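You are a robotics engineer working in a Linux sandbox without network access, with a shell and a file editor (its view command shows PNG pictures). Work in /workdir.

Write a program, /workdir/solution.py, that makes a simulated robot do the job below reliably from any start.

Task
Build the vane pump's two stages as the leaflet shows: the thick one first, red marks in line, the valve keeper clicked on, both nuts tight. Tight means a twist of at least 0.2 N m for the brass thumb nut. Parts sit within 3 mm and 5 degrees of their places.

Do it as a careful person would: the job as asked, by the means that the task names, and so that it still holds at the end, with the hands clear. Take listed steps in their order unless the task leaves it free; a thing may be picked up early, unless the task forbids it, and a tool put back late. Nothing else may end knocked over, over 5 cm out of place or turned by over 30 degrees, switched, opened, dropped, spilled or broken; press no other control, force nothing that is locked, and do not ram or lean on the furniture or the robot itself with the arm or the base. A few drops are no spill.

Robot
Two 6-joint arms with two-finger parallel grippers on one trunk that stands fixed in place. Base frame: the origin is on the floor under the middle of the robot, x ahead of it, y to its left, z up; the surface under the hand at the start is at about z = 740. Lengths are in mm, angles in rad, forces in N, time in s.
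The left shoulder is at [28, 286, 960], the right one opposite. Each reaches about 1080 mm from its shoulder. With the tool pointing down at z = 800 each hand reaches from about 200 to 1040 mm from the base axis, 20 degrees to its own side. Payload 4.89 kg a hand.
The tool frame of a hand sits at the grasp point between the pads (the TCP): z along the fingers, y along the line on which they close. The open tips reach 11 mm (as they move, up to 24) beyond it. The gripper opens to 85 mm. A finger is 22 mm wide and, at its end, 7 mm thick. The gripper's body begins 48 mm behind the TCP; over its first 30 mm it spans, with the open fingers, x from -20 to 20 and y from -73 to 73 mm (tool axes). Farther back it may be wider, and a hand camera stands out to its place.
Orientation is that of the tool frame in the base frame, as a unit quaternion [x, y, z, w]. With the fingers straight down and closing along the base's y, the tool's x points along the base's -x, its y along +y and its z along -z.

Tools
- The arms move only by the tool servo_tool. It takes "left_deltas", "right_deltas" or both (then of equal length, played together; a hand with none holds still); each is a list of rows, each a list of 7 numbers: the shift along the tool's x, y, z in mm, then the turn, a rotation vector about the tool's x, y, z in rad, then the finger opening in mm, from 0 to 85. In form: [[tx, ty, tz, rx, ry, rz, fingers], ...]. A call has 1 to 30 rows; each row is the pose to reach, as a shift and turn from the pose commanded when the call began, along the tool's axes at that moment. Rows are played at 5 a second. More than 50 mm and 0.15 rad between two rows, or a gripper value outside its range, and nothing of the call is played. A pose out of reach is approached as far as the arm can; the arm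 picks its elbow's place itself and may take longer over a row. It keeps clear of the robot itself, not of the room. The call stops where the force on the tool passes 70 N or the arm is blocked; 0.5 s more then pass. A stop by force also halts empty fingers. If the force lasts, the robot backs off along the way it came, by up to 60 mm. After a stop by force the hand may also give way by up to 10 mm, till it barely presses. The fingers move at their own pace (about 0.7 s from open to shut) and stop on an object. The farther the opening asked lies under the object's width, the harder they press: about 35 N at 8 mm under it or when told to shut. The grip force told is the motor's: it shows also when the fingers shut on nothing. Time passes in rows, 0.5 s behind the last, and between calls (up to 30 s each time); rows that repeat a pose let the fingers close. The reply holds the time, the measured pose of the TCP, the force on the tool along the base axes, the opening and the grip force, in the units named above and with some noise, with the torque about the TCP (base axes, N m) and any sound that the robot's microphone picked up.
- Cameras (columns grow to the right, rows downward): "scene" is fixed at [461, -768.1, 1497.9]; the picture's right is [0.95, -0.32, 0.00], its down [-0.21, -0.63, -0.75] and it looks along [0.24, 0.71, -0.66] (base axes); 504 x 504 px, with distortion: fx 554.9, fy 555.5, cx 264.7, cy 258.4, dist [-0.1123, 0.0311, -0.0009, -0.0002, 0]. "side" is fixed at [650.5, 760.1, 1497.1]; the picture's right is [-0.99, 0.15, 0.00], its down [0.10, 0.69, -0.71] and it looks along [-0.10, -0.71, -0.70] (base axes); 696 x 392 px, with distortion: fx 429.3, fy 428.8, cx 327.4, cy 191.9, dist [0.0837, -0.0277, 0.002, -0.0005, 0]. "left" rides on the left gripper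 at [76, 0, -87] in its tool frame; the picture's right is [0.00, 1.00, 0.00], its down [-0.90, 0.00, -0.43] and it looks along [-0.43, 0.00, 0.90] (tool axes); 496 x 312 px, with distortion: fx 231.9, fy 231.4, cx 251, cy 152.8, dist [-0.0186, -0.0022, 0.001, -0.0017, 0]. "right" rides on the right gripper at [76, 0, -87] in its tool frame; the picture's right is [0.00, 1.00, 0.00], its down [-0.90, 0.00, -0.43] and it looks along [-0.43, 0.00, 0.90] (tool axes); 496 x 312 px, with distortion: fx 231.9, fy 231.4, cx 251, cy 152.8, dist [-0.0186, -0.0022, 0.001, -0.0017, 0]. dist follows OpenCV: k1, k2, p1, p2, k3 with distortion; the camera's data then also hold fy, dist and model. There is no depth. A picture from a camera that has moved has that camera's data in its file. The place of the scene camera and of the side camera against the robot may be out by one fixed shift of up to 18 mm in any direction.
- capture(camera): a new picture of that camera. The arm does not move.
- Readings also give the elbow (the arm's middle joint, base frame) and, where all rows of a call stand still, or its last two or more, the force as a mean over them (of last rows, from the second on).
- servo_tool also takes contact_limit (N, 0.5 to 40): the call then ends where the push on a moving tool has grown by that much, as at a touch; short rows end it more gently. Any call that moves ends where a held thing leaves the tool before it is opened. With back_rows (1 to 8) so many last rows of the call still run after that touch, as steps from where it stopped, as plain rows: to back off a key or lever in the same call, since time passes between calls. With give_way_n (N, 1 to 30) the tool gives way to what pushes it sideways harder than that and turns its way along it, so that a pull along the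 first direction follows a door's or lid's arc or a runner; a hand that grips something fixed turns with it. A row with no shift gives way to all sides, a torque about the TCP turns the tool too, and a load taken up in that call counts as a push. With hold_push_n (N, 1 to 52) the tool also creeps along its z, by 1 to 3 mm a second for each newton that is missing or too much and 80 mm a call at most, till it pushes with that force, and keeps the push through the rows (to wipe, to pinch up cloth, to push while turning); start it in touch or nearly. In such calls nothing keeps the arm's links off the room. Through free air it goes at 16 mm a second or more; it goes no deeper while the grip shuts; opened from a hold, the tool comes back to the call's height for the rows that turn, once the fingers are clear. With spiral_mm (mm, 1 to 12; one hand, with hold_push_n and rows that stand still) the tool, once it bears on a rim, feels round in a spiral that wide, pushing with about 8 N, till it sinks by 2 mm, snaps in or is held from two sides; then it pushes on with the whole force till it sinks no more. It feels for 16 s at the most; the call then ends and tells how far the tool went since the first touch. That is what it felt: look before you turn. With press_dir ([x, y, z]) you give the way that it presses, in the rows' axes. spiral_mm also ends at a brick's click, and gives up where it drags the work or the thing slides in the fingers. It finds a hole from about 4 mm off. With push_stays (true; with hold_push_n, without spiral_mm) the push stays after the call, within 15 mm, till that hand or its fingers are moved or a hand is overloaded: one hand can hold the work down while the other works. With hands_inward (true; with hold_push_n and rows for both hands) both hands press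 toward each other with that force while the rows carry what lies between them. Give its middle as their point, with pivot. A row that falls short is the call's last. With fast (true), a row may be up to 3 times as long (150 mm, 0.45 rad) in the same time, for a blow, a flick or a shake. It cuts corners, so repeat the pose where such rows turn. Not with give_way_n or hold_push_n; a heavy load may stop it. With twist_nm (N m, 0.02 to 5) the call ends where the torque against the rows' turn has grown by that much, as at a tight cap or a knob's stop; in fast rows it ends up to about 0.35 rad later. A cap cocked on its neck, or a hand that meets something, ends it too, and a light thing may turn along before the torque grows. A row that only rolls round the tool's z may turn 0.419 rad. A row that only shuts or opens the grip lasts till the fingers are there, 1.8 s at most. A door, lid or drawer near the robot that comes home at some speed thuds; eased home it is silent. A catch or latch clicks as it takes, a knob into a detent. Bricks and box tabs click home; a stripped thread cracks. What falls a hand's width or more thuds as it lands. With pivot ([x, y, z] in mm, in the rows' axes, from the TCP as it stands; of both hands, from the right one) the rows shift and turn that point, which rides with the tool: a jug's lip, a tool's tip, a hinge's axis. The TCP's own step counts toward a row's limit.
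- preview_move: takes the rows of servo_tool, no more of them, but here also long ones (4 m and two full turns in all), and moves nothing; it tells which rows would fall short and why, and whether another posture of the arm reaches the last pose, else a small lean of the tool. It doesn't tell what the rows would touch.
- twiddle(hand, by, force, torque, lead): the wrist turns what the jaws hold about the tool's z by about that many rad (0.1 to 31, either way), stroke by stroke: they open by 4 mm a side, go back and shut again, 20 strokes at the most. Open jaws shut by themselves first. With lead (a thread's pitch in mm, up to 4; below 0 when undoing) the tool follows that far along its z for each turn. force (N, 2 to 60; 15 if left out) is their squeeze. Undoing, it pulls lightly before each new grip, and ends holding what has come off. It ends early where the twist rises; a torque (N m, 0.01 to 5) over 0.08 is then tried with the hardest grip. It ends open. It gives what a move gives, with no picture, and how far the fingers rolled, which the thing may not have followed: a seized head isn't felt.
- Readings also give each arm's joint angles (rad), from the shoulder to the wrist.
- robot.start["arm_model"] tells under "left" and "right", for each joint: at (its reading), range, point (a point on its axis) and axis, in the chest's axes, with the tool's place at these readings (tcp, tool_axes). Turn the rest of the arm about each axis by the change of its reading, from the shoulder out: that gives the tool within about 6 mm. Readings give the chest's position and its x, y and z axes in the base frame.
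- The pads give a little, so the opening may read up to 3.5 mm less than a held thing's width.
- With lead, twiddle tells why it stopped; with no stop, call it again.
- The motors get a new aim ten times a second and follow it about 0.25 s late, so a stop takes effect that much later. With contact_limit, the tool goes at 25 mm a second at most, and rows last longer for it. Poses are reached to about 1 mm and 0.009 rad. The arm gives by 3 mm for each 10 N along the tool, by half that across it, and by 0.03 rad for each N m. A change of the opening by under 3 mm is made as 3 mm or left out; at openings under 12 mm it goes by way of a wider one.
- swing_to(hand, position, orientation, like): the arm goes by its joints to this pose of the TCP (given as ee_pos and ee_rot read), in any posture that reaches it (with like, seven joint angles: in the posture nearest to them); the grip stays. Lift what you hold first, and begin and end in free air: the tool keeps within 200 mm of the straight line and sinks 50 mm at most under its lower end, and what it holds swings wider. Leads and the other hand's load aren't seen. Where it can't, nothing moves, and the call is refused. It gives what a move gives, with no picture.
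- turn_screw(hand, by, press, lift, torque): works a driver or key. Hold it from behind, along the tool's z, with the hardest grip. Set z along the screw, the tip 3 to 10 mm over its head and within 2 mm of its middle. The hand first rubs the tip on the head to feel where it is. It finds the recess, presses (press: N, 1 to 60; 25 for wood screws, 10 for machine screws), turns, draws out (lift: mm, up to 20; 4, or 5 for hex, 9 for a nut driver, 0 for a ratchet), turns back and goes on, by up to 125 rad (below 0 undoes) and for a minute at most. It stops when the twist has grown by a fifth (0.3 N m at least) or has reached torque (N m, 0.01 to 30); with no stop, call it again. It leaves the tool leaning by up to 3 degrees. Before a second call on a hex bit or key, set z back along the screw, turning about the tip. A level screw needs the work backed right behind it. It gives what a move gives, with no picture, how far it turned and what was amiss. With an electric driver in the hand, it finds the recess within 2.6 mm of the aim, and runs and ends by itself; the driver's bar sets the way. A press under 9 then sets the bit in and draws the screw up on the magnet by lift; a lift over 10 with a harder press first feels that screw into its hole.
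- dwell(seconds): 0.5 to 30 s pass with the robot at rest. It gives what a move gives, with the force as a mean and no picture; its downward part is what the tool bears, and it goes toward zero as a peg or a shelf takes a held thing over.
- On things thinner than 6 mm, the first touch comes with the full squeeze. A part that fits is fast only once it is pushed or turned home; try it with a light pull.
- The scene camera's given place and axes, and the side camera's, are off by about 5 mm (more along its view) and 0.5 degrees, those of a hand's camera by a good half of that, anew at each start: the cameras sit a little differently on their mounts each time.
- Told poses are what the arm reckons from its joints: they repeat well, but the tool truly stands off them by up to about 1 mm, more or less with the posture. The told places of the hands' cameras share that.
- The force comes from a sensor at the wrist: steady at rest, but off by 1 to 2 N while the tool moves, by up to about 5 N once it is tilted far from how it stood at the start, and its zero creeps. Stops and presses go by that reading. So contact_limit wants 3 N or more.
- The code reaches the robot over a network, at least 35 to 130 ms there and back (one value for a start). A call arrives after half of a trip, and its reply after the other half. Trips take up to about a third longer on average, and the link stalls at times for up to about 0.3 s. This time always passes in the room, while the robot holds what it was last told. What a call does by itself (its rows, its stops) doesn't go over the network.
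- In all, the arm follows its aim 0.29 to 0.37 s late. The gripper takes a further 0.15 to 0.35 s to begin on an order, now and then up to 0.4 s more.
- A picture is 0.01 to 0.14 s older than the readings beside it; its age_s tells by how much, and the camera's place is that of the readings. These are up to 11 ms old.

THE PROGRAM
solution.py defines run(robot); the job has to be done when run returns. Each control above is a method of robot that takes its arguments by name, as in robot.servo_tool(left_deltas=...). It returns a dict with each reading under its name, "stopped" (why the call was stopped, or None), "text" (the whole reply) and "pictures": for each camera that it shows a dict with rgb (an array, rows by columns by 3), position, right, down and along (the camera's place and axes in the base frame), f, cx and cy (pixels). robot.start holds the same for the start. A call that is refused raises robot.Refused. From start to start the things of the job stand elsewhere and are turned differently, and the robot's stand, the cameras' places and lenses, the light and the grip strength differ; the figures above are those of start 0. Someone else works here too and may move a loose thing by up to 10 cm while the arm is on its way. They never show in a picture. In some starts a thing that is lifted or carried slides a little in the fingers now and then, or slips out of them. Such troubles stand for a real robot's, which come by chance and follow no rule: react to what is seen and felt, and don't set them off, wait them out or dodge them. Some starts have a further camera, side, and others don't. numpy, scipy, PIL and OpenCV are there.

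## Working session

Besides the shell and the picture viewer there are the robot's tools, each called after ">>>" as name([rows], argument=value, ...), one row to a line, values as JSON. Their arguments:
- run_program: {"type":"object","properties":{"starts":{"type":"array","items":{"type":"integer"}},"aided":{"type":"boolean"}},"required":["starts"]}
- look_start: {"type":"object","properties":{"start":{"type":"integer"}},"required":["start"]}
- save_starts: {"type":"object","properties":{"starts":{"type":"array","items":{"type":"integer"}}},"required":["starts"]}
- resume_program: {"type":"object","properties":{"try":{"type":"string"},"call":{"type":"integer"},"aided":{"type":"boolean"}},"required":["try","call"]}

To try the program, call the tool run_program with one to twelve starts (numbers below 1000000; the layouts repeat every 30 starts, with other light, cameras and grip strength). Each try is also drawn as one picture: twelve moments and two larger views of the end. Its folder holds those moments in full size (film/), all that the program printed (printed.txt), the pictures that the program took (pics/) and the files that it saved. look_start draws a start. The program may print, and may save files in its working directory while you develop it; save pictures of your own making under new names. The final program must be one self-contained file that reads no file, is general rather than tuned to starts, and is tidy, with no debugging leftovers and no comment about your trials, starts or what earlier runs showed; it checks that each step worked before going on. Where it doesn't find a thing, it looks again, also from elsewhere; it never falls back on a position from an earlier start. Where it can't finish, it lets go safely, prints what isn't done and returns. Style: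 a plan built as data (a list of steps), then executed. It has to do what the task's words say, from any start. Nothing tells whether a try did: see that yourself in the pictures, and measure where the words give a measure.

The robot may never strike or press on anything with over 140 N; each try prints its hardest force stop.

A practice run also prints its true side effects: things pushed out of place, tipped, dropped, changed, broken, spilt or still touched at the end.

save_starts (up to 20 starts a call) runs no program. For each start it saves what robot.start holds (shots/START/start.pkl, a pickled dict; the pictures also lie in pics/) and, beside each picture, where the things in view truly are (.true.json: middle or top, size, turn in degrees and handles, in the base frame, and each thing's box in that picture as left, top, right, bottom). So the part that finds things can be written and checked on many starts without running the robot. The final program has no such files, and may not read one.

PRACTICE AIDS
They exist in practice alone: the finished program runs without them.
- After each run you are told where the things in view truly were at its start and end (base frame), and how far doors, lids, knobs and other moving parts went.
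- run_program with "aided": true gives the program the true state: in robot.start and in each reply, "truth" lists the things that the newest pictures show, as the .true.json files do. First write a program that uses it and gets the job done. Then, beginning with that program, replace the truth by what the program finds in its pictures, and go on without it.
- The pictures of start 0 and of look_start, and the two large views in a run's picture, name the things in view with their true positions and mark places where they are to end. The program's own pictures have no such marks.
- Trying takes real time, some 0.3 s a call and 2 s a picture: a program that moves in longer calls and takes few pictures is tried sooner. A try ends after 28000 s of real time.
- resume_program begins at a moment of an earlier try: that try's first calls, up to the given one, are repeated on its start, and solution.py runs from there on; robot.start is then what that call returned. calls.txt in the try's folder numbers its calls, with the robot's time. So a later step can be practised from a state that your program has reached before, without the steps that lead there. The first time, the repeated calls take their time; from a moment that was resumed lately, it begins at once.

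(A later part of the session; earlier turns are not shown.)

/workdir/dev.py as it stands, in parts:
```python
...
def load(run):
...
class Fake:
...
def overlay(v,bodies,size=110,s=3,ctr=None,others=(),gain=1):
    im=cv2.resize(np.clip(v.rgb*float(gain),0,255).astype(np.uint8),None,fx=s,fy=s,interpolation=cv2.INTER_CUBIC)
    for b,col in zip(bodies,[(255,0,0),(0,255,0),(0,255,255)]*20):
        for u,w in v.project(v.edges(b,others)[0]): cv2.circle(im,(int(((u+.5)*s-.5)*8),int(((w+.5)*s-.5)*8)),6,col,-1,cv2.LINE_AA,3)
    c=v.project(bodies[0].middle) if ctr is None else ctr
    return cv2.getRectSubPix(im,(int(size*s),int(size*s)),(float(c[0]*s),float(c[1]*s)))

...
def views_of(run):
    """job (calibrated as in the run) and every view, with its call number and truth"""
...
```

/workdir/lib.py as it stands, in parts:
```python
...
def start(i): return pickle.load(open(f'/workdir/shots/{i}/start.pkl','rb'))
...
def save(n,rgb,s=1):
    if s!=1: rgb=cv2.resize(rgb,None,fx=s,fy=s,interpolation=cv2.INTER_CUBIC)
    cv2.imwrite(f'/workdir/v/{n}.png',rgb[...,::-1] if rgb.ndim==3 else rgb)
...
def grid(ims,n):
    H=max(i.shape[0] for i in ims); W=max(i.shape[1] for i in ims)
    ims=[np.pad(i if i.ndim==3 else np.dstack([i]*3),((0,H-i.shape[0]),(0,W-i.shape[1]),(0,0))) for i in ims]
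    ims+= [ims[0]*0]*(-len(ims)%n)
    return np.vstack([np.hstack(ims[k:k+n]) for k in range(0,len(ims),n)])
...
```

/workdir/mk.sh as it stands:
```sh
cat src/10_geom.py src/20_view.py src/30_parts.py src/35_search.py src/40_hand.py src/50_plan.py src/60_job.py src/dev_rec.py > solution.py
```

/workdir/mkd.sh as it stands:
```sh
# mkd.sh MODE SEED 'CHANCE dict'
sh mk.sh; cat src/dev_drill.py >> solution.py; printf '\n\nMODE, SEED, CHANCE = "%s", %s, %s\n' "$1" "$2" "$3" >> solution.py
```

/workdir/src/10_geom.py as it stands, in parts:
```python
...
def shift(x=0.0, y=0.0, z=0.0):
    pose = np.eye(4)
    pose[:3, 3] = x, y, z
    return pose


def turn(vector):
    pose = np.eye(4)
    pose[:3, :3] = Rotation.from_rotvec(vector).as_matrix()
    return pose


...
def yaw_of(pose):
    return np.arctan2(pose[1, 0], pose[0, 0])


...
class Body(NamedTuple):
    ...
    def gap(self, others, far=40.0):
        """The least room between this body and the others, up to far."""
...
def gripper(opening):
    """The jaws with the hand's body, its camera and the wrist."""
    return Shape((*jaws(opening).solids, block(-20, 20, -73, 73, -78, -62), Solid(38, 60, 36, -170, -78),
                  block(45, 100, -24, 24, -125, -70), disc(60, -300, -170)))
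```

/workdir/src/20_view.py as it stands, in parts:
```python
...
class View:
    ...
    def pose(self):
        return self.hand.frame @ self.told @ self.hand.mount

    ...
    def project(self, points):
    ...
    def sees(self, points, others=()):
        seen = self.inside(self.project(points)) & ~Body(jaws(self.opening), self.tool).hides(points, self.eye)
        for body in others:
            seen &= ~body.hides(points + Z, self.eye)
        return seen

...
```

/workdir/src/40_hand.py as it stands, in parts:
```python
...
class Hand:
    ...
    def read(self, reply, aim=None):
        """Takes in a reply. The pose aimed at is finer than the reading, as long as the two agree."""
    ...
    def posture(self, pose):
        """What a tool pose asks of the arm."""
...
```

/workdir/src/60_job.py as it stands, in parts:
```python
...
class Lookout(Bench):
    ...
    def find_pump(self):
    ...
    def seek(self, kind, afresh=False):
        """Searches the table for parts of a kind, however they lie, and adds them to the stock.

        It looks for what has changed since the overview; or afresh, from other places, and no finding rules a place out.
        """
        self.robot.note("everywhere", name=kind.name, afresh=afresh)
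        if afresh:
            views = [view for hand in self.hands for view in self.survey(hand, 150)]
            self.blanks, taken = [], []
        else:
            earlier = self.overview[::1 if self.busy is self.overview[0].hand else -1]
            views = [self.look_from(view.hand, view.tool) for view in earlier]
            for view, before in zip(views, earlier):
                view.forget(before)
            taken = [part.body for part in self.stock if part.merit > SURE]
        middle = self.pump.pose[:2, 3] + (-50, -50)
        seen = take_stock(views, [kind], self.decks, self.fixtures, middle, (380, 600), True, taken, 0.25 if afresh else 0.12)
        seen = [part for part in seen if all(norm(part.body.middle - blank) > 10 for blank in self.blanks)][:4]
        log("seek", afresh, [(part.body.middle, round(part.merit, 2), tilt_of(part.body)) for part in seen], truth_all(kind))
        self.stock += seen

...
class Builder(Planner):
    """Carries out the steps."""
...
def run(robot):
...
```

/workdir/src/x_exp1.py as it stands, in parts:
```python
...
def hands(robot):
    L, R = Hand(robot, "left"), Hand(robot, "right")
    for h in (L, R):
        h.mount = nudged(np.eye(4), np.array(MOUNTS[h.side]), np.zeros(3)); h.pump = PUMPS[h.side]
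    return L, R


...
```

```bash
cd /workdir && sh mkd.sh A 1 '{k: 1 for k in ("exhaust valve","valve keeper","spacer sleeve","thumb nut","inlet strainer","short vane","thin rotor")}' && python -c "import solution"
```

```text
(no output)
```

>>> run_program(starts=[15,17,18,20,21,22], aided=true)

```text
start 15: the program ran to its end; ended at 982 s after 499 calls; force stops 0; side effects: none; picture: runs/021_start15/film.png
truly, at the start (base frame, mm): thick stator middle [674.0, 220.0, 753.0], turned 115.0 degrees; thick rotor middle [602.0, 463.0, 753.0], turned -125.0 degrees; long vane middle [427.0, 24.0, 761.0], turned -94.0 degrees; long vane middle [424.0, -16.0, 761.0], turned -94.0 degrees; thin stator middle [464.0, 321.0, 749.0], turned 133.0 degrees; thin rotor middle [522.0, 515.0, 749.0], turned 135.0 degrees; short vane middle [579.0, -45.0, 749.0], turned -178.0 degrees; short vane middle [363.0, -140.0, 749.0], turned -154.0 degrees; black middle plate middle [419.0, 128.0, 745.0], turned 24.0 degrees; silver end plate middle [403.0, 453.0, 755.0], turned -143.0 degrees; exhaust valve middle [662.0, 50.0, 745.0], turned 52.0 degrees; inlet strainer middle [348.0, -103.0, 755.0], turned -21.0 degrees; blue oil baffle middle [677.0, -148.0, 756.0], turned -107.0 degrees; spacer sleeve middle [424.0, 211.0, 753.0], turned -134.0 degrees; spacer sleeve middle [557.0, -258.0, 753.0], turned 118.0 degrees; valve keeper middle [501.0, -62.0, 746.0], turned 138.0 degrees
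truly, at the end (base frame, mm): thick stator middle [674.0, 220.0, 753.0], turned 115.0 degrees; thick rotor middle [602.0, 463.0, 753.0], turned -125.0 degrees; long vane middle [427.0, 24.0, 761.0], turned -94.0 degrees; long vane middle [424.0, -16.0, 761.0], turned -94.0 degrees; thin stator middle [464.0, 321.0, 749.0], turned 133.0 degrees; thin rotor middle [519.0, 450.0, 749.0], turned 71.0 degrees; short vane middle [490.0, -149.0, 749.0], turned -60.0 degrees; short vane middle [370.0, -180.0, 749.0], turned 116.0 degrees; black middle plate middle [419.0, 128.0, 745.0], turned 24.0 degrees; silver end plate middle [403.0, 453.0, 755.0], turned -143.0 degrees; exhaust valve middle [369.0, 237.0, 745.0], turned -8.0 degrees; inlet strainer middle [348.0, -103.0, 755.0], turned -21.0 degrees; blue oil baffle middle [677.0, -148.0, 756.0], turned -107.0 degrees; spacer sleeve middle [424.0, 211.0, 753.0], turned -134.0 degrees; spacer sleeve middle [557.0, -258.0, 753.0], turned 118.0 degrees; valve keeper middle [501.0, -62.0, 746.0], turned 138.0 degrees
Stopped: row 1 steps farther than a row can; nothing moved. Not fitted: thick stator, thick rotor, long vane, long vane, middle plate, thin stator, thin rotor, short vane, short vane, end plate, exhaust valve, valve keeper, spacer sleeve, spacer sleeve, oil baffle, thumb nut, thumb nut, inlet strainer.

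start 17: the program ran to its end; ended at 2481 s after 1329 calls; force stops 0; side effects: none; picture: runs/021_start17/film.png
truly, at the start (base frame, mm): thick stator middle [900.0, 259.0, 753.0], turned 59.0 degrees; thick rotor middle [852.0, 35.0, 753.0], turned -22.0 degrees; long vane middle [570.0, -267.0, 761.0], turned -66.0 degrees; long vane middle [587.0, -304.0, 761.0], turned -66.0 degrees; thin stator middle [609.0, 22.0, 749.0], turned 13.0 degrees; thin rotor middle [516.0, 225.0, 749.0], turned -7.0 degrees; short vane middle [868.0, -66.0, 749.0], turned 51.0 degrees; short vane middle [550.0, -66.0, 749.0], turned -29.0 degrees; black middle plate middle [739.0, 188.0, 745.0], turned 7.0 degrees; silver end plate middle [620.0, 315.0, 755.0], turned 150.0 degrees; exhaust valve middle [709.0, -242.0, 745.0], turned 138.0 degrees; inlet strainer middle [598.0, -183.0, 755.0], turned -115.0 degrees; blue oil baffle middle [805.0, -278.0, 756.0], turned -106.0 degrees; spacer sleeve middle [713.0, 119.0, 753.0], turned -10.0 degrees; spacer sleeve middle [860.0, -149.0, 753.0], turned -178.0 degrees; valve keeper middle [621.0, -48.0, 746.0], turned -64.0 degrees
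truly, at the end (base frame, mm): 
The pump is built.

start 18: the program ran to its end; ended at 1987 s after 1082 calls; force stops 0; side effects: none; picture: runs/021_start18/film.png
truly, at the start (base frame, mm): thick stator middle [781.0, 116.0, 753.0], turned 99.0 degrees; thick rotor middle [604.0, 280.0, 753.0], turned 113.0 degrees; long vane middle [543.0, -201.0, 761.0], turned -124.0 degrees; long vane middle [521.0, -234.0, 761.0], turned -124.0 degrees; thin stator middle [503.0, -12.0, 749.0], turned -86.0 degrees; thin rotor middle [767.0, 233.0, 749.0], turned 83.0 degrees; short vane middle [648.0, -36.0, 759.0], turned -140.0 degrees; short vane middle [437.0, 20.0, 749.0], turned -85.0 degrees; black middle plate middle [535.0, 149.0, 745.0], turned 59.0 degrees; silver end plate middle [489.0, 264.0, 755.0], turned -160.0 degrees; exhaust valve middle [579.0, -38.0, 745.0], turned -44.0 degrees; inlet strainer middle [610.0, -223.0, 755.0], turned 81.0 degrees; blue oil baffle middle [773.0, -226.0, 756.0], turned -60.0 degrees; spacer sleeve middle [447.0, -14.0, 753.0], turned -7.0 degrees; spacer sleeve middle [769.0, -49.0, 753.0], turned 89.0 degrees; valve keeper middle [726.0, -376.0, 746.0], turned -81.0 degrees
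truly, at the end (base frame, mm): thick stator middle [782.0, 116.0, 753.0], turned 99.0 degrees; thick rotor middle [604.0, 280.0, 753.0], turned 113.0 degrees; long vane middle [543.0, -201.0, 761.0], turned -124.0 degrees; long vane middle [521.0, -234.0, 761.0], turned -124.0 degrees; thin stator middle [503.0, -12.0, 749.0], turned -86.0 degrees; thin rotor middle [680.0, 200.0, 749.0], turned -146.0 degrees; short vane middle [469.0, -129.0, 749.0], turned -59.0 degrees; short vane middle [469.0, 80.0, 749.0], turned 29.0 degrees; black middle plate middle [535.0, 149.0, 745.0], turned 59.0 degrees; silver end plate middle [489.0, 264.0, 755.0], turned -160.0 degrees; exhaust valve middle [769.0, 229.0, 745.0], turned 20.0 degrees; inlet strainer middle [619.0, -249.0, 755.0], turned 72.0 degrees; blue oil baffle middle [773.0, -226.0, 756.0], turned -60.0 degrees; spacer sleeve middle [561.0, 350.0, 753.0], turned -173.0 degrees; spacer sleeve middle [704.0, -268.0, 746.0], turned -47.0 degrees; valve keeper middle [559.0, -99.0, 746.0], turned 73.0 degrees
The pump is built.

start 20: the program ran to its end; ended at 2446 s after 1237 calls; force stops 1, the hardest at 71 N; side effects: none; picture: runs/021_start20/film.png
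truly, at the start (base frame, mm): thick stator middle [715.0, 207.0, 753.0], turned -65.0 degrees; thick rotor middle [604.0, 368.0, 753.0], turned 43.0 degrees; long vane middle [446.0, -116.0, 761.0], turned -80.0 degrees; long vane middle [453.0, -155.0, 761.0], turned -80.0 degrees; thin stator middle [592.0, 218.0, 749.0], turned -84.0 degrees; thin rotor middle [720.0, 365.0, 749.0], turned 48.0 degrees; short vane middle [717.0, -89.0, 749.0], turned -167.0 degrees; short vane middle [535.0, -320.0, 749.0], turned -51.0 degrees; black middle plate middle [486.0, 342.0, 745.0], turned -12.0 degrees; silver end plate middle [475.0, 39.0, 755.0], turned 4.0 degrees; exhaust valve middle [715.0, -229.0, 745.0], turned -159.0 degrees; inlet strainer middle [812.0, -253.0, 755.0], turned -176.0 degrees; blue oil baffle middle [579.0, -240.0, 756.0], turned -84.0 degrees; spacer sleeve middle [426.0, -323.0, 753.0], turned 106.0 degrees; spacer sleeve middle [775.0, 86.0, 753.0], turned 91.0 degrees; valve keeper middle [714.0, -190.0, 746.0], turned 2.0 degrees
truly, at the end (base frame, mm): 
The pump is built.

start 21: the program ran to its end; ended at 2177 s after 1118 calls; force stops 0; side effects: none; picture: runs/021_start21/film.png
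truly, at the start (base frame, mm): thick stator middle [846.0, 179.0, 753.0], turned -93.0 degrees; thick rotor middle [909.0, 301.0, 753.0], turned -66.0 degrees; long vane middle [660.0, -225.0, 761.0], turned -93.0 degrees; long vane middle [658.0, -265.0, 761.0], turned -93.0 degrees; thin stator middle [783.0, 344.0, 749.0], turned 114.0 degrees; thin rotor middle [650.0, 237.0, 749.0], turned -40.0 degrees; short vane middle [760.0, -325.0, 749.0], turned 5.0 degrees; short vane middle [574.0, -378.0, 749.0], turned -17.0 degrees; black middle plate middle [646.0, -58.0, 745.0], turned -177.0 degrees; silver end plate middle [643.0, 333.0, 755.0], turned 30.0 degrees; exhaust valve middle [784.0, -160.0, 745.0], turned 96.0 degrees; inlet strainer middle [873.0, -373.0, 755.0], turned 81.0 degrees; blue oil baffle middle [882.0, -237.0, 756.0], turned -88.0 degrees; spacer sleeve middle [658.0, 68.0, 753.0], turned -59.0 degrees; spacer sleeve middle [754.0, -206.0, 753.0], turned -110.0 degrees; valve keeper middle [744.0, -142.0, 746.0], turned 116.0 degrees
truly, at the end (base frame, mm): 
The pump is built.

start 22: the program ran to its end; ended at 2208 s after 1154 calls; force stops 0; side effects: none; picture: runs/021_start22/film.png
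truly, at the start (base frame, mm): thick stator middle [397.0, 15.0, 753.0], turned 131.0 degrees; thick rotor middle [647.0, 334.0, 753.0], turned -178.0 degrees; long vane middle [434.0, -170.0, 761.0], turned -92.0 degrees; long vane middle [432.0, -210.0, 761.0], turned -92.0 degrees; thin stator middle [618.0, 236.0, 749.0], turned 69.0 degrees; thin rotor middle [578.0, 348.0, 749.0], turned -49.0 degrees; short vane middle [367.0, -211.0, 749.0], turned 154.0 degrees; short vane middle [483.0, -54.0, 749.0], turned -27.0 degrees; black middle plate middle [432.0, 151.0, 745.0], turned -39.0 degrees; silver end plate middle [461.0, 336.0, 755.0], turned 91.0 degrees; exhaust valve middle [661.0, 15.0, 745.0], turned 94.0 degrees; inlet strainer middle [548.0, -242.0, 755.0], turned 141.0 degrees; blue oil baffle middle [667.0, -266.0, 756.0], turned -105.0 degrees; spacer sleeve middle [498.0, 26.0, 753.0], turned -115.0 degrees; spacer sleeve middle [441.0, -92.0, 753.0], turned 97.0 degrees; valve keeper middle [359.0, -111.0, 746.0], turned 154.0 degrees
truly, at the end (base frame, mm): thick stator middle [397.0, 15.0, 753.0], turned 131.0 degrees; thick rotor middle [647.0, 334.0, 753.0], turned -178.0 degrees; long vane middle [434.0, -170.0, 761.0], turned -92.0 degrees; long vane middle [432.0, -210.0, 761.0], turned -92.0 degrees; thin stator middle [618.0, 236.0, 749.0], turned 69.0 degrees; thin rotor middle [490.0, 230.0, 749.0], turned -121.0 degrees; short vane middle [429.0, -369.0, 749.0], turned 95.0 degrees; short vane middle [669.0, -159.0, 749.0], turned -48.0 degrees; black middle plate middle [432.0, 151.0, 745.0], turned -39.0 degrees; silver end plate middle [461.0, 336.0, 755.0], turned 91.0 degrees; exhaust valve middle [670.0, 20.0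, 745.0], turned 110.0 degrees; inlet strainer middle [519.0, -189.0, 755.0], turned -180.0 degrees; blue oil baffle middle [667.0, -266.0, 756.0], turned -105.0 degrees; spacer sleeve middle [459.0, -69.0, 753.0], turned -174.0 degrees; spacer sleeve middle [609.0, -189.0, 753.0], turned -12.0 degrees; valve keeper middle [369.0, -99.0, 746.0], turned 162.0 degrees
The pump is built.
```

```bash
cd /workdir; for d in runs/021_start*; do echo $d $(grep -c "DRILL OK" $d/log.txt); grep "DRILL FAILED" $d/log.txt | cut -c1-200; done; tail -12 runs/021_start15/log.txt | cut -c1-200; grep -n "  ! " runs/021_start20/log.txt | grep -v "thud\|click" | head
```

```text
runs/021_start15 3
runs/021_start17 10
runs/021_start18 9
DRILL FAILED spacer sleeve no spacer sleeve was found ['TRUE', [[[561.0, 350.0, 753.0], 0], [[704.0, -268.0, 746.0], 90]]]
runs/021_start20 9
DRILL FAILED spacer sleeve no spacer sleeve was found ['TRUE', []]
runs/021_start21 10
runs/021_start22 9
DRILL FAILED thumb nut no thumb nut was found ['TRUE', []]
hold left 51.0 ['to', [367.4, 236.0, 749.7], -0.4] width 18.9 tool [-0.0, 20.3, -6.6] [0.0, -0.93, 0.36]
hover 0.74 [0.1, -0.3, 0.0]
grip 17.6 dz -0.1 26.5 [-0.8, -0.2, 0.5]
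gauge [-0.3, -0.1, 0.2] [0.0, 0.4, -0.0] 0.56 TRUE [-0.4, 0.4, 0.1] yaw 172 tilt 111
down [1.2, -0.3, -0.1] [0.1, -0.3, 0.6] stopped in row 7 (left hand): the force on the tool changed by as much as was asked; the commanded pose now lies on the row's line, as far along as the tool got
inspect exhaust valve 0.51 111 [370.3, 239.5, 747.7] lead 0.2 TRUE [-0.3, -0.5, -0.7] yaw 171 tilt 111
hold left 3.5 ['to', [368.9, 238.8, 743.4], 0.9] width 18.9 tool [0.0, 23.3, 10.3] [-0.0, -0.99, -0.15]
hover 0.56 [-0.5, -0.7, 0.0]
grip 17.6 dz -1.5 35.4 [-2.2, 1.5, 2.4]
gauge [-0.4, -0.1, 0.5] [0.0, -0.1, -0.0] 0.54 TRUE [0.3, -0.2, -0.2] yaw 172 tilt 111
down [0.5, -1.2, -0.8] [2.8, -1.5, -0.2] stopped in row 7 (left hand): the force on the tool changed by as much as was asked; the commanded pose now lies on the row's line, as far along as the tool go
inspect exhaust valve 0.66 0 [369.1, 237.7, 745.5] lead 0.12 TRUE [-0.1, -0.7, -0.5] yaw -8 tilt 0
63:  ! 303 stopped in row 24 (left hand): the held thing left the tool; the commanded pose is now the measured one []
99:  ! 461 stopped in row 15 (right hand): the force on the tool passed its limit at 71 N (the readings are from after the stop); the commanded pose is now the measured one []
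170:  ! 838 stopped in row 5 (right hand): the held thing left the tool; the commanded pose is now the measured one []
```

```bash
cd /workdir && cat > t30.py <<'E'
import sys, numpy as np
from dev import *
R=load(sys.argv[1]); k=0; out=[]
for n,kw,r in R[1:]:
    if n=='note': out.append((k,'note',kw['label'],kw.get('name'))); continue
    k+=1
    side='left' if 'left_deltas' in kw or kw.get('camera')=='left' or kw.get('hand')=='left' else 'right'
    rows=kw.get(side+'_deltas')
    out.append((k,n,side,len(rows) if rows else '',np.round(rows[-1],2).tolist() if rows else '',r.get(side+'_ee_pos'),(r.get('stopped') or '')[:90],[l[:150] for l in r.get('text','').split('\n') if 'short' in l or 'reach' in l]))
lo,hi=int(sys.argv[2]),int(sys.argv[3])
for o in out:
    if lo<=o[0]<=hi: print(*o)
E
python t30.py 021_start15 492 499; python t30.py 021_start20 455 464; sed -n 92,104p runs/021_start20/log.txt | cut -c1-220
```

```text
492 servo_tool left 6 [-55.29, 64.46, 0.23, -0.0, 0.0, 0.01, 85.0] [425.3, 238.8, 844.1]  []
493 capture left   None  []
493 note closer exhaust valve
494 servo_tool left 30 [69.91, -20.27, 0.79, 0.62, -0.33, 2.13, 85.0] [355.9, 219.2, 843.2]  []
495 servo_tool left 4 [18.04, -2.08, 32.72, 0.06, -0.03, 0.08, 85.0] [352.1, 218.1, 806.2]  []
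496 capture left   None  []
497 servo_tool left 30 [-9.19, -12.58, -38.88, -1.34, 0.0, -1.95, 85.0] [352.3, 225.9, 843.7]  ["left hand out of reach, approached as far as the arm can: row 15 (row 15: the arm would meet the robot's body; short by 1.0 mm and 0.07 rad)"]
498 servo_tool left 25 [62.03, 55.54, -292.38, -0.39, 0.52, -1.27, 85.0] [352.6, 226.8, 843.5]  ["left hand out of reach, approached as far as the arm can: row 1 (row 1: the arm would meet the robot's body; short by 7.0 mm and 0.035 rad)"]
455 capture right   None  []
455 note closer exhaust valve
456 servo_tool right 30 [-50.49, 17.49, -53.98, -0.62, -0.32, -2.13, 85.0] [625.5, -39.7, 906.0]  []
457 servo_tool right 7 [48.97, -2.23, 74.45, -0.06, -0.03, -0.08, 85.0] [628.4, -39.1, 816.5]  []
458 capture right   None  []
459 servo_tool right 19 [5.19, -15.93, -3.33, 0.39, 0.0, 0.58, 85.0] [644.9, -32.9, 816.7]  []
460 capture right   None  []
461 servo_tool right 28 [20.89, -4.16, -14.22, 0.33, 0.62, 1.61, 20.0] [622.5, -32.3, 893.3] stopped in row 15 (right hand): the force on the tool passed its limit at 71 N (the readin []
462 servo_tool right 3 [-8.62, 2.93, -38.95, -0.0, -0.0, -0.0, 20.0] [624.0, -33.4, 932.8]  []
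463 servo_tool right 20 [28.81, -45.71, 109.67, 0.08, 0.35, 0.95, 20.0] [652.7, -59.9, 817.0]  []
463 note hover exhaust valve
464 capture right   None  []
  ! 413 None ['heard: thud']
DROP row 13 of 26 tilt -0.36
SLIPPED [652.6, -91.5, 914.3]
seek False [[[645.5, -57.9, 755.7], 0.42, 0]] ['TRUE', []]
inspect exhaust valve 0.43 0 [645.6, -57.8, 755.6] lead 0.04 
inspect exhaust valve 0.57 0 [645.2, -57.7, 756.3] closer 2 0.23 
hold right 9.1 seat width 12 tool [5.0, 0.0, 30.6] [-0.2, 0.0, -0.98]
  ! 461 stopped in row 15 (right hand): the force on the tool passed its limit at 71 N (the readings are from after the stop); the commanded pose is now the measured one []
hover 0.56 [0.3, -0.1, 0.0]
grip 12.5 dz -0.5 27.3 [1.0, -0.3, 0.1]
gauge [-0.4, -0.0, 0.3] [-0.0, -0.3, 0.0] 0.46 
down [-0.5, 0.3, 0.4] [0.9, 0.3, 0.1] stopped in row 7 (right hand): the force on the tool changed by as much as was asked; the commanded pose now lies on the row's line, as far along as the tool got
DRILL OK exhaust valve
```

```bash
cd /workdir && cat > t31.py <<'E'
import sys, numpy as np, solution as S
from dev import *
from scipy.spatial.transform import Rotation as Ro
R=[x for x in load('021_start20') if x[0]!='note']
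job=S.Builder(Fake(R[0][2])); job.find_pump(); print(job.pump.pose[:3,3], np.degrees(S.yaw_of(job.pump.pose)))
h=job.hands[1]; h.read(R[459][2]); start=h.pose
for i,row in enumerate(R[461][1]['right_deltas'][8:18],9):
    p=start@S.shift(*row[:3])@S.turn(np.array(row[3:6]))
    print(i,p[:3,3].round(),[round(S.Body(S.gripper(o),p).gap([job.pump]),1) for o in (85,20)])
R=[x for x in load('021_start15') if x[0]!='note']
job=S.Builder(Fake(R[0][2])); h=job.hands[0]; print(h.root, R[0][2]['chest position'])
h.read(R[495][2]); start=h.pose
for i,row in enumerate(R[497][1]['left_deltas'],1):
    p=start@S.shift(*row[:3])@S.turn(np.array(row[3:6])); po=h.posture(p)
    if i%3==0: print(i,p[:3,3].round(),round(po.stretch),round(po.heading,2),round(po.roll,2),po.joints.round().tolist())
print(R[497][2]['text'][:1500])
E
python t31.py
```

```text
[621.12441016  25.3499769  739.84047633] -90.39067458642147
9 [646. -39. 905.] [np.float64(22.0), np.float64(14.8)]
10 [646. -40. 905.] [np.float64(20.2), np.float64(16.4)]
11 [647. -41. 904.] [np.float64(18.6), np.float64(18.1)]
12 [647. -43. 904.] [np.float64(17.2), np.float64(19.9)]
13 [647. -44. 904.] [np.float64(16.0), np.float64(20.7)]
14 [647. -46. 903.] [np.float64(15.0), np.float64(21.4)]
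15 [648. -47. 903.] [np.float64(14.4), np.float64(22.2)]
16 [648. -48. 903.] [np.float64(14.1), np.float64(23.2)]
17 [648. -50. 903.] [np.float64(14.1), np.float64(24.1)]
18 [649. -51. 903.] [np.float64(14.4), np.float64(24.9)]
[ 59.9 420.  960.1] [-0.1, 0.0, 960.1]
3 [352. 220. 843.] 274 0.16 -2.31 [[415.0, 342.0, 1043.0], [324.0, 327.0, 1081.0], [303.0, 459.0, 1081.0]]
6 [352. 222. 843.] 234 0.22 -2.1 [[383.0, 356.0, 1043.0], [290.0, 335.0, 1071.0], [261.0, 465.0, 1071.0]]
9 [352. 224. 843.] 203 0.26 -1.93 [[358.0, 361.0, 1043.0], [263.0, 336.0, 1063.0], [229.0, 465.0, 1063.0]]
12 [352. 225. 843.] 172 0.29 -1.74 [[333.0, 361.0, 1043.0], [237.0, 333.0, 1052.0], [199.0, 461.0, 1052.0]]
15 [352. 227. 843.] 143 0.3 -1.53 [[308.0, 357.0, 1043.0], [212.0, 327.0, 1041.0], [173.0, 455.0, 1041.0]]
18 [352. 228. 843.] 117 0.29 -1.3 [[284.0, 348.0, 1043.0], [190.0, 319.0, 1027.0], [152.0, 447.0, 1027.0]]
21 [352. 230. 843.] 97 0.25 -1.04 [[264.0, 334.0, 1043.0], [171.0, 311.0, 1014.0], [138.0, 440.0, 1014.0]]
24 [352. 231. 843.] 85 0.18 -0.76 [[246.0, 318.0, 1043.0], [156.0, 302.0, 1002.0], [132.0, 433.0, 1002.0]]
27 [352. 234. 843.] 92 -0.06 -0.2 [[222.0, 276.0, 1043.0], [139.0, 281.0, 987.0], [147.0, 414.0, 987.0]]
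30 [352. 237. 843.] 127 -0.32 0.32 [[216.0, 228.0, 1043.0], [135.0, 255.0, 989.0], [177.0, 382.0, 989.0]]
time: 981.2
left_ee_pos: [352.3, 225.9, 843.7]
left_ee_rot: [0.583, 0.757, -0.178, 0.237]
left_ft_force: [-2.1, 2.0, -1.6]
left_moment: [-0.4, -0.34, 0.09]
left_grip_width: 85.2
left_finger_force: 0.1
left_joint angles: [-0.297, -0.194, 0.0, 2.775, 2.562, 0.969, -1.614]
left_elbow: [-15.9, 389.1, 1377.1]
left hand out of reach, approached as far as the arm can: row 15 (row 15: the arm would meet the robot's body; short by 1.0 mm and 0.07 rad)
right_ee_pos: [350.5, -451.5, 1049.9]
right_ee_rot: [0.0, 1.0, 0.0, 0.0]
right_ft_force: [0.2, 0.5, -0.2]
right_moment: [-0.09, 0.04, 0.01]
right_grip_width: 85.2
right_finger_force: 0.2
right_joint angles: [-0.585, -0.578, 0.0, 2.21, 1.634, 1.571, -0.585]
right_elbow: [-130.0, -286.2, 1316.0]
left joints allow a turn about the tool's z of: [1.396, -4.538]
chest position: [-0.1, 0.0, 960.1]
chest axes: [[1.0, 0.0, 0.0], [0.0, 1.0, 0.0], [0.0, 0.0, 1.0]]
```

```bash
cd /workdir && cat > t31.py <<'E'
import sys, numpy as np, solution as S
from dev import *
R=[x for x in load('021_start20') if x[0]!='note']
for k in (457,459,461,462,463):
    print(k,[l for l in R[k][2]['text'].split('\n') if l.startswith(('time','right_j','right_el','right_ft','right_mo','right_ee','right hand','heard'))], R[k][2]['stopped'])
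job=S.Builder(Fake(R[0][2])); job.find_pump()
h=job.hands[1]; h.read(R[459][2]); start=h.pose
for i,row in enumerate(R[461][1]['right_deltas'][:18],1):
    p=start@S.shift(*row[:3])@S.turn(np.array(row[3:6])); po=h.posture(p)
    print(i,p[:3,3].round(),p[:3,2].round(2),round(po.stretch),round(po.heading,2),round(po.roll,2))
print(R[0][2]['arm_model']['right']['range'])
E
python t31.py
```

```text
457 ['time: 893.4', 'right_ee_pos: [628.4, -39.1, 816.5]', 'right_ee_rot: [0.872, -0.39, -0.269, -0.124]', 'right_ft_force: [1.8, -0.6, -0.9]', 'right_moment: [0.15, 0.23, 0.1]', 'right_joint angles: [0.211, 0.742, 0.0, 1.443, 1.862, 1.054, -2.175]', 'right_elbow: [339.1, -353.0, 1274.2]'] None
459 ['time: 898.1', 'right_ee_pos: [644.9, -32.9, 816.7]', 'right_ee_rot: [0.686, -0.665, -0.213, -0.205]', 'right_ft_force: [0.0, -0.6, -0.3]', 'right_moment: [0.11, -0.03, 0.0]', 'right_joint angles: [0.19, 0.663, 0.0, 1.735, 2.505, 0.979, -1.379]', 'right_elbow: [316.1, -362.8, 1295.1]'] None
461 ['time: 904.5', 'right_ee_pos: [622.5, -32.3, 893.3]', 'right_ee_rot: [-0.45, 0.886, 0.082, 0.08]', 'right_ft_force: [-4.7, 1.0, -0.2]', 'right_moment: [0.21, 0.1, 0.09]', 'right_joint angles: [0.339, 0.496, 0.0, 1.667, 2.302, 1.386, -0.59]', 'right_elbow: [249.1, -345.9, 1334.0]'] stopped in row 15 (right hand): the force on the tool passed its limit at 71 N (the readings are from after the stop); the commanded pose is now the measured one
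462 ['time: 905.8', 'right_ee_pos: [624.0, -33.4, 932.8]', 'right_ee_rot: [-0.446, 0.888, 0.077, 0.082]', 'right_ft_force: [0.2, -0.6, -1.5]', 'right_moment: [0.13, 0.01, 0.01]', 'right_joint angles: [0.34, 0.447, 0.0, 1.627, 2.22, 1.398, -0.576]', 'right_elbow: [230.9, -352.1, 1343.0]'] None
463 ['time: 910.5', 'right_ee_pos: [652.7, -59.9, 817.0]', 'right_ee_rot: [0.007, 0.996, -0.003, -0.094]', 'right_ft_force: [0.5, 0.0, -0.3]', 'right_moment: [-0.01, 0.08, 0.01]', 'right_joint angles: [0.332, 0.738, 0.0, 1.372, 1.93, 1.513, 0.34]', 'right_elbow: [328.0, -320.1, 1274.0]'] None
1 [645. -33. 846.] [-0.02  0.56 -0.83] 532 0.19 1.38
2 [645. -33. 876.] [-0.02  0.56 -0.83] 537 0.19 1.38
3 [645. -33. 906.] [-0.02  0.56 -0.83] 544 0.19 1.38
4 [645. -34. 906.] [ 0.    0.55 -0.84] 541 0.2 1.32
5 [645. -34. 906.] [ 0.03  0.53 -0.85] 538 0.21 1.26
6 [645. -35. 905.] [ 0.05  0.51 -0.86] 535 0.22 1.21
7 [645. -36. 905.] [ 0.07  0.48 -0.87] 534 0.22 1.15
8 [646. -37. 905.] [ 0.1   0.44 -0.89] 532 0.24 1.04
9 [646. -39. 905.] [ 0.13  0.39 -0.91] 533 0.26 0.94
10 [646. -40. 905.] [ 0.14  0.34 -0.93] 535 0.28 0.84
11 [647. -41. 904.] [ 0.15  0.29 -0.94] 540 0.3 0.74
12 [647. -43. 904.] [ 0.15  0.24 -0.96] 546 0.31 0.64
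13 [647. -44. 904.] [ 0.15  0.19 -0.97] 553 0.33 0.55
14 [647. -46. 903.] [ 0.13  0.15 -0.98] 562 0.34 0.45
15 [648. -47. 903.] [ 0.11  0.11 -0.99] 572 0.35 0.36
16 [648. -48. 903.] [ 0.09  0.07 -0.99] 582 0.36 0.26
17 [648. -50. 903.] [ 0.05  0.04 -1.  ] 593 0.36 0.17
18 [649. -51. 903.] [ 0.02  0.01 -1.  ] 604 0.36 0.08
[[-2.96706, 2.96706], [-1.65806, 1.95477], [0.0, 0.0], [0.03491, 2.86234], [-1.15192, 4.76475], [-2.96706, 2.96706], [-3.05433, 3.05433]]
```

```bash
cd /workdir; for s in 18 20; do echo "## $s"; grep -n -B14 "DRILL FAILED" runs/021_start$s/log.txt | cut -c1-260; done; echo "## 22"; grep -n -B14 "DRILL FAILED" runs/021_start22/log.txt | cut -c1-260
```

```text
## 18
152-===== spacer sleeve call 678
153-seek False [] ['TRUE', [[[561.0, 350.0, 753.0], 0], [[704.0, -268.0, 746.0], 90]]]
154-seek True [[[601.3, 279.9, 753.0], 0.25, 0]] ['TRUE', [[[561.0, 350.0, 753.0], 0], [[704.0, -268.0, 746.0], 90]]]
155-inspect spacer sleeve 0.3 0 [604.3, 281.3, 753.1] lead 0.19 TRUE [-43.3, 68.7, -0.1] yaw -173 tilt 0
156-hold left 292.5 ['to', [649.8, 350.8, 740.0], 1.0] width 13.9 tool [-1.5, 0.0, 33.2] [0.39, -0.0, -0.92]
157-hover 0.2 [0.2, -0.1, 0.0]
158-inspect spacer sleeve 0.33 0 [604.3, 281.1, 753.0] lead 0.21 TRUE [-43.3, 68.9, -0.0] yaw -173 tilt 0
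159-hold left 290.8 ['to', [649.8, 350.8, 740.0], 1.0] width 14.0 tool [-0.8, 1.3, 33.2] [0.19, -0.34, -0.92]
160-hover 0.21 [0.2, -0.4, 0.0]
161-inspect spacer sleeve 0.25 0 [601.5, 279.8, 753.0] lead 0.16 TRUE [-40.5, 70.2, -0.0] yaw -173 tilt 0
162-seek False [[[656.0, -41.4, 757.0], 0.17, 90]] ['TRUE', [[[561.0, 350.0, 753.0], 0], [[704.0, -268.0, 746.0], 90]]]
163-inspect spacer sleeve 0.2 90 [667.2, -42.6, 771.4] lead 0.0 TRUE [36.8, -225.4, -25.4] yaw -42 tilt 90
164-seek True [[[622.6, 111.5, 756.9], 0.29, 90]] ['TRUE', [[[561.0, 350.0, 753.0], 0], [[704.0, -268.0, 746.0], 90]]]
165-inspect spacer sleeve 0.1 0 [619.1, 119.7, 763.0] lead 0.01 TRUE [-58.1, 230.3, -10.0] yaw -173 tilt 0
166:DRILL FAILED spacer sleeve no spacer sleeve was found ['TRUE', [[[561.0, 350.0, 753.0], 0], [[704.0, -268.0, 746.0], 90]]]
## 20
141-===== spacer sleeve call 633
142-inspect spacer sleeve 0.63 0 [775.4, 85.7, 753.2] lead 0.44 
143-hold left 1.4 seat width 14 tool [-0.0, 0.0, 36.9] [0.0, 0.0, -1.0]
144-hover 0.66 [0.2, 0.1, 0.0]
145-grip 14.1 dz 0.1 28.2 [0.0, -0.1, 0.9]
146-gauge [-0.2, -0.2, -0.0] [-0.0, -0.4, -0.0] 0.44 
147-DROP row 2 of 12 tilt 0.43
148-SLIPPED [724.2, 74.9, 869.5]
149-seek False [[[703.6, 73.3, 747.0], 0.18, 90]] ['TRUE', []]
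150-inspect spacer sleeve 0.24 90 [705.1, 72.4, 747.1] lead 0.15 
151-seek False [] ['TRUE', []]
152-seek True [[[604.7, 367.1, 753.0], 0.25, 0]] ['TRUE', []]
153-inspect spacer sleeve 0.27 0 [603.8, 369.7, 753.1] lead 0.14 
154-inspect spacer sleeve 0.23 0 [603.7, 369.7, 753.2] closer 4 0.08 
155:DRILL FAILED spacer sleeve no spacer sleeve was found ['TRUE', []]
## 22
192-hold right -0.4 seat width 25.5 tool [-0.0, 0.0, 29.4] [0.0, 0.0, -1.0]
193-hover 0.71 [-0.2, -0.2, 0.0]
194-grip 25.5 dz 0.1 30.9 [-1.6, 1.7, -0.4]
195-gauge [-0.8, -0.0, 0.6] [-0.0, -0.1, -0.0] 0.56 
196-DROP row 2 of 20 tilt -0.31
197-SLIPPED [533.1, -270.9, 819.0]
198-seek False [[[519.6, -408.2, 752.6], 0.29, 90]] ['TRUE', []]
199-inspect thumb nut 0.26 0 [520.4, -407.4, 748.4] lead 0.02 
200-inspect thumb nut 0.2 38 [522.6, -408.1, 750.1] closer 4 0.02 
201-seek False [] ['TRUE', []]
202-seek True [[[521.9, -408.5, 750.2], 0.27, 38], [[550.7, -244.0, 747.9], 0.26, 0]] ['TRUE', []]
203-inspect thumb nut 0.27 0 [520.1, -407.7, 748.4] lead 0.02 
204-inspect thumb nut 0.2 38 [518.9, -406.0, 750.6] closer 4 0.01 
205-inspect inlet strainer 0.76 0 [547.8, -241.1, 755.1] lead 0.41 TRUE [0.2, -0.9, -0.1] yaw 141 tilt 0
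206:DRILL FAILED thumb nut no thumb nut was found ['TRUE', []]
```

```bash
cd /workdir && sed -n 128,153p runs/021_start18/log.txt | cut -c1-200; cat film.py; cat lib.py
```

```text
DROP row 1 of 13 tilt -0.31
SLIPPED [530.8, -14.0, 824.8]
seek False [[[456.5, 5.5, 747.0], 0.13, 90]] ['TRUE', [[[456.0, 0.0, 746.0], 90], [[769.0, -49.0, 753.0], 0]]]
inspect spacer sleeve 0.59 0 [768.7, -48.0, 753.1] lead 0.51 TRUE [0.3, -1.0, -0.1] yaw 89 tilt 0
hold right 1.5 seat width 14 tool [-0.0, 0.0, 36.9] [0.0, 0.0, -1.0]
hover 0.64 [0.1, 0.0, 0.0]
grip 12.8 dz 0.4 28.2 [-0.1, 0.2, 0.7]
gauge [-0.5, -0.2, 0.1] [0.0, -0.6, -0.0] 0.45 TRUE [-0.5, -1.2, 0.4] yaw 68 tilt 0
  ! 603 stopped in row 15 (right hand): the held thing left the tool; the commanded pose is now the measured one []
SLIPPED [678.9, -249.0, 791.5]
seek False [[[456.2, 3.7, 747.0], 0.18, 90]] ['TRUE', [[[456.0, 0.0, 746.0], 90], [[704.0, -268.0, 746.0], 90]]]
inspect spacer sleeve 0.35 90 [456.7, 0.3, 747.0] lead 0.28 TRUE [-0.7, -0.3, -1.0] yaw 0 tilt 90
hold left 5.0 ['to', [559.8, 350.8, 766.0], -1.0] width 13.9 tool [-0.0, 19.8, -0.8] [0.0, -0.78, 0.63]
hover 0.45 [0.3, -0.4, 0.0]
grip 12.8 dz -1.2 27.4 [1.1, 0.8, 1.9]
gauge [0.0, -0.0, 0.2] [-0.0, -0.2, -0.0] 0.49 TRUE [-1.2, 0.2, -0.2] yaw 0 tilt 90
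down [0.4, 0.5, -0.6] [-0.2, 0.3, 0.8] stopped in row 7 (left hand): the force on the tool changed by as much as was asked; the commanded pose now lies on the row's line, as far along as the tool got
inspect spacer sleeve 0.64 0 [560.1, 350.6, 753.1] lead 0.45 TRUE [0.9, -0.6, -0.1] yaw -172 tilt 0
hold left 1.4 seat width 14 tool [-0.0, 0.0, 36.9] [0.0, 0.0, -1.0]
hover 0.59 [0.1, -0.0, 0.0]
grip 13.9 dz 0.4 28.3 [-0.2, 0.9, 0.8]
gauge [-0.8, 0.0, -0.8] [0.0, 0.1, -0.0] 0.52 TRUE [0.4, -0.8, -0.4] yaw 128 tilt 0
down [1.2, 0.1, 0.2] [-0.4, 0.8, 1.0] stopped in row 7 (left hand): the force on the tool changed by as much as was asked; the commanded pose now lies on the row's line, as far along as the tool got
DRILL OK spacer sleeve
===== spacer sleeve call 678
seek False [] ['TRUE', [[[561.0, 350.0, 753.0], 0], [[704.0, -268.0, 746.0], 90]]]
# film.py RUN lo hi [size] [scale] [cols]: the captures between two calls, around the noted part
import sys, numpy as np, solution as S, cv2, pickle, os
from dev import *
run=sys.argv[1]; lo,hi=int(sys.argv[2]),int(sys.argv[3]); size=int(sys.argv[4]) if len(sys.argv)>4 else 130; sc=float(sys.argv[5]) if len(sys.argv)>5 else 2; cols=int(sys.argv[6]) if len(sys.argv)>6 else 5
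job,V=views_of(run); ims=[]; note=None
for v in V:
    note=v.note or note
    if lo<=v.n<=hi and note and (len(sys.argv)<8 or note['label'] in sys.argv[7].split(',')):
        k=[k for k in S.KINDS if k.name==note['name']][0]
        b=[S.Body(k.shape,note['pose'] if 'pose' in note else v.tool@note['H'])] if 'pose' in note or 'H' in note else []
        im=overlay(v,b if os.environ.get('O') else [],size,sc,ctr=v.project(b[0].middle) if b else np.array([248,156]),gain=np.clip(120/np.median(v.rgb),1,2.5))
        cv2.putText(im,f"{v.n} {note['label']}",(2,12),0,.45,(255,255,0),1); ims.append(im)
save('film',grid(ims[:20],cols))
import numpy as np, cv2, pickle, json, glob
from scipy.spatial.transform import Rotation as Rot
class Cam:
    def __init__(s,p):
        s.rgb=p.get('rgb'); s.pos=np.array(p['position'],float)
        s.R=np.array([p['right'],p['down'],p['along']],float)
        s.K=np.array([[p['f'],0,p['cx']],[0,p.get('fy',p['f']),p['cy']],[0,0,1.]])
        s.d=np.array(p.get('dist',[0]*5),float)
    def proj(s,P):
        P=np.asarray(P,float); q=(P-s.pos)@s.R.T
        x=q[...,0]/q[...,2]; y=q[...,1]/q[...,2]; r=x*x+y*y
        k1,k2,p1,p2,k3=s.d; g=1+k1*r+k2*r*r+k3*r**3
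        xd=x*g+2*p1*x*y+p2*(r+2*x*x); yd=y*g+p1*(r+2*y*y)+2*p2*x*y
        return np.stack([s.K[0,0]*xd+s.K[0,2],s.K[1,1]*yd+s.K[1,2]],-1)
    def ray(s,uv):
        uv=np.asarray(uv,float); n=cv2.undistortPoints(uv.reshape(-1,1,2),s.K,s.d).reshape(-1,2)
        d=np.c_[n,np.ones(len(n))]@s.R
        return d.reshape(uv.shape[:-1]+(3,))
    def onz(s,uv,z):
        d=s.ray(uv); return s.pos+d*((z-s.pos[2])/d[...,2:3])
def tri(obs):
    A=np.zeros((3,3));b=np.zeros(3)
    for c,uv in obs:
        d=c.ray(uv); d/=np.linalg.norm(d); M=np.eye(3)-np.outer(d,d); A+=M;b+=M@c.pos
    return np.linalg.solve(A,b)
def start(i): return pickle.load(open(f'/workdir/shots/{i}/start.pkl','rb'))
def truth(i):
    T={}
    for f in glob.glob(f'/workdir/shots/{i}/pics/*.true.json'):
        for t in json.load(open(f))['things']: T[(t['name'],tuple(t['centre']))]=t
    return [T[k] for k in sorted(T)]
def loadcam(png):
    p=json.load(open(png[:-4]+'.json')); p['rgb']=cv2.imread(png)[...,::-1].copy(); return Cam(p)
def ortho(c,x0,x1,y0,y1,z,s=2,interp=cv2.INTER_CUBIC):
    X,Y=np.meshgrid(np.arange(x1,x0,-1/s),np.arange(y1,y0,-1/s),indexing='ij')
    uv=c.proj(np.stack([X,Y,np.full_like(X,z)],-1)).astype(np.float32)
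    return cv2.remap(c.rgb,uv[...,0],uv[...,1],interp)
def save(n,rgb,s=1):
    if s!=1: rgb=cv2.resize(rgb,None,fx=s,fy=s,interpolation=cv2.INTER_CUBIC)
    cv2.imwrite(f'/workdir/v/{n}.png',rgb[...,::-1] if rgb.ndim==3 else rgb)
def pk(run,name):
    r=pickle.load(open(f'/workdir/runs/{run}/{name}.pkl','rb')); c=Cam(list(r['pictures'].values())[0]); c.r=r; return c
def crop(c,w,h,s,cx=251,cy=153):
    return cv2.resize(c.rgb[max(0,cy-h//2):cy+h//2,max(0,cx-w//2):cx+w//2],None,fx=s,fy=s,interpolation=cv2.INTER_CUBIC)
def grid(ims,n):
    H=max(i.shape[0] for i in ims); W=max(i.shape[1] for i in ims)
    ims=[np.pad(i if i.ndim==3 else np.dstack([i]*3),((0,H-i.shape[0]),(0,W-i.shape[1]),(0,0))) for i in ims]
    ims+= [ims[0]*0]*(-len(ims)%n)
    return np.vstack([np.hstack(ims[k:k+n]) for k in range(0,len(ims),n)])
def patch(c,ctr,yaw,z,hx,hy,s=6,gridmm=0,gain=None):
    """rectified view in the part's frame: columns = part x, rows = -part y"""
    u=np.arange(-hx,hx+1e-6,1/s); v=np.arange(hy,-hy-1e-6,-1/s); U,V=np.meshgrid(u,v)
    cs,sn=np.cos(yaw),np.sin(yaw)
    P=np.stack([ctr[0]+cs*U-sn*V,ctr[1]+sn*U+cs*V,np.full_like(U,z)],-1)
    uv=c.proj(P).astype(np.float32); im=cv2.remap(c.rgb,uv[...,0],uv[...,1],cv2.INTER_CUBIC)
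    if gain: im=np.clip(im.astype(float)*gain,0,255).astype(np.uint8)
    if gridmm:
        o=im.copy()
        for x in np.arange(-(hx//gridmm)*gridmm,hx+.1,gridmm): cv2.line(o,(int(round((x+hx)*s)),0),(int(round((x+hx)*s)),9999),(255,0,0) if x==0 else (0,255,255),1)
        for y in np.arange(-(hy//gridmm)*gridmm,hy+.1,gridmm): cv2.line(o,(0,int(round((hy-y)*s))),(9999,int(round((hy-y)*s))),(255,0,0) if y==0 else (0,255,255),1)
        im=cv2.addWeighted(im,.7,o,.3,0)
    return im
```

```bash
cd /workdir && sh mk.sh && cat > t32.py <<'E'
import sys, numpy as np, solution as S, cv2
from dev import *
ims=[]
def show(run,p,name,labels,maxn=6,after=0):
    job,V=views_of(run); note=None; out=[]
    p=np.array(p,float)
    for v in V:
        note=v.note or note
        if note and note['label'] in labels and note['name']==name and v.n>after and v.sees(p[None])[0] and np.linalg.norm(v.eye-p)<330:
            im=overlay(v,[],60,3.3,ctr=v.project(p),gain=np.clip(120/np.median(v.rgb),1,2.5))
            cv2.putText(im,f"{run[-2:]} {v.n} {note['label']}",(2,12),0,.45,(255,255,0),1); out.append(im)
    out=out[:maxn]; return out+[out[0]*0]*(maxn-len(out))
ims+=show('021_start18',(704,-268,746),'spacer sleeve',('everywhere',),after=605)
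ims+=show('021_start20',(705,72,746),'spacer sleeve',('everywhere','inspect'),after=650)
ims+=show('021_start22',(520,-408,748),'thumb nut',('inspect','closer'),12,after=900)
save('film',grid(ims,6))
E
python t32.py
```

```text
(no output)
```

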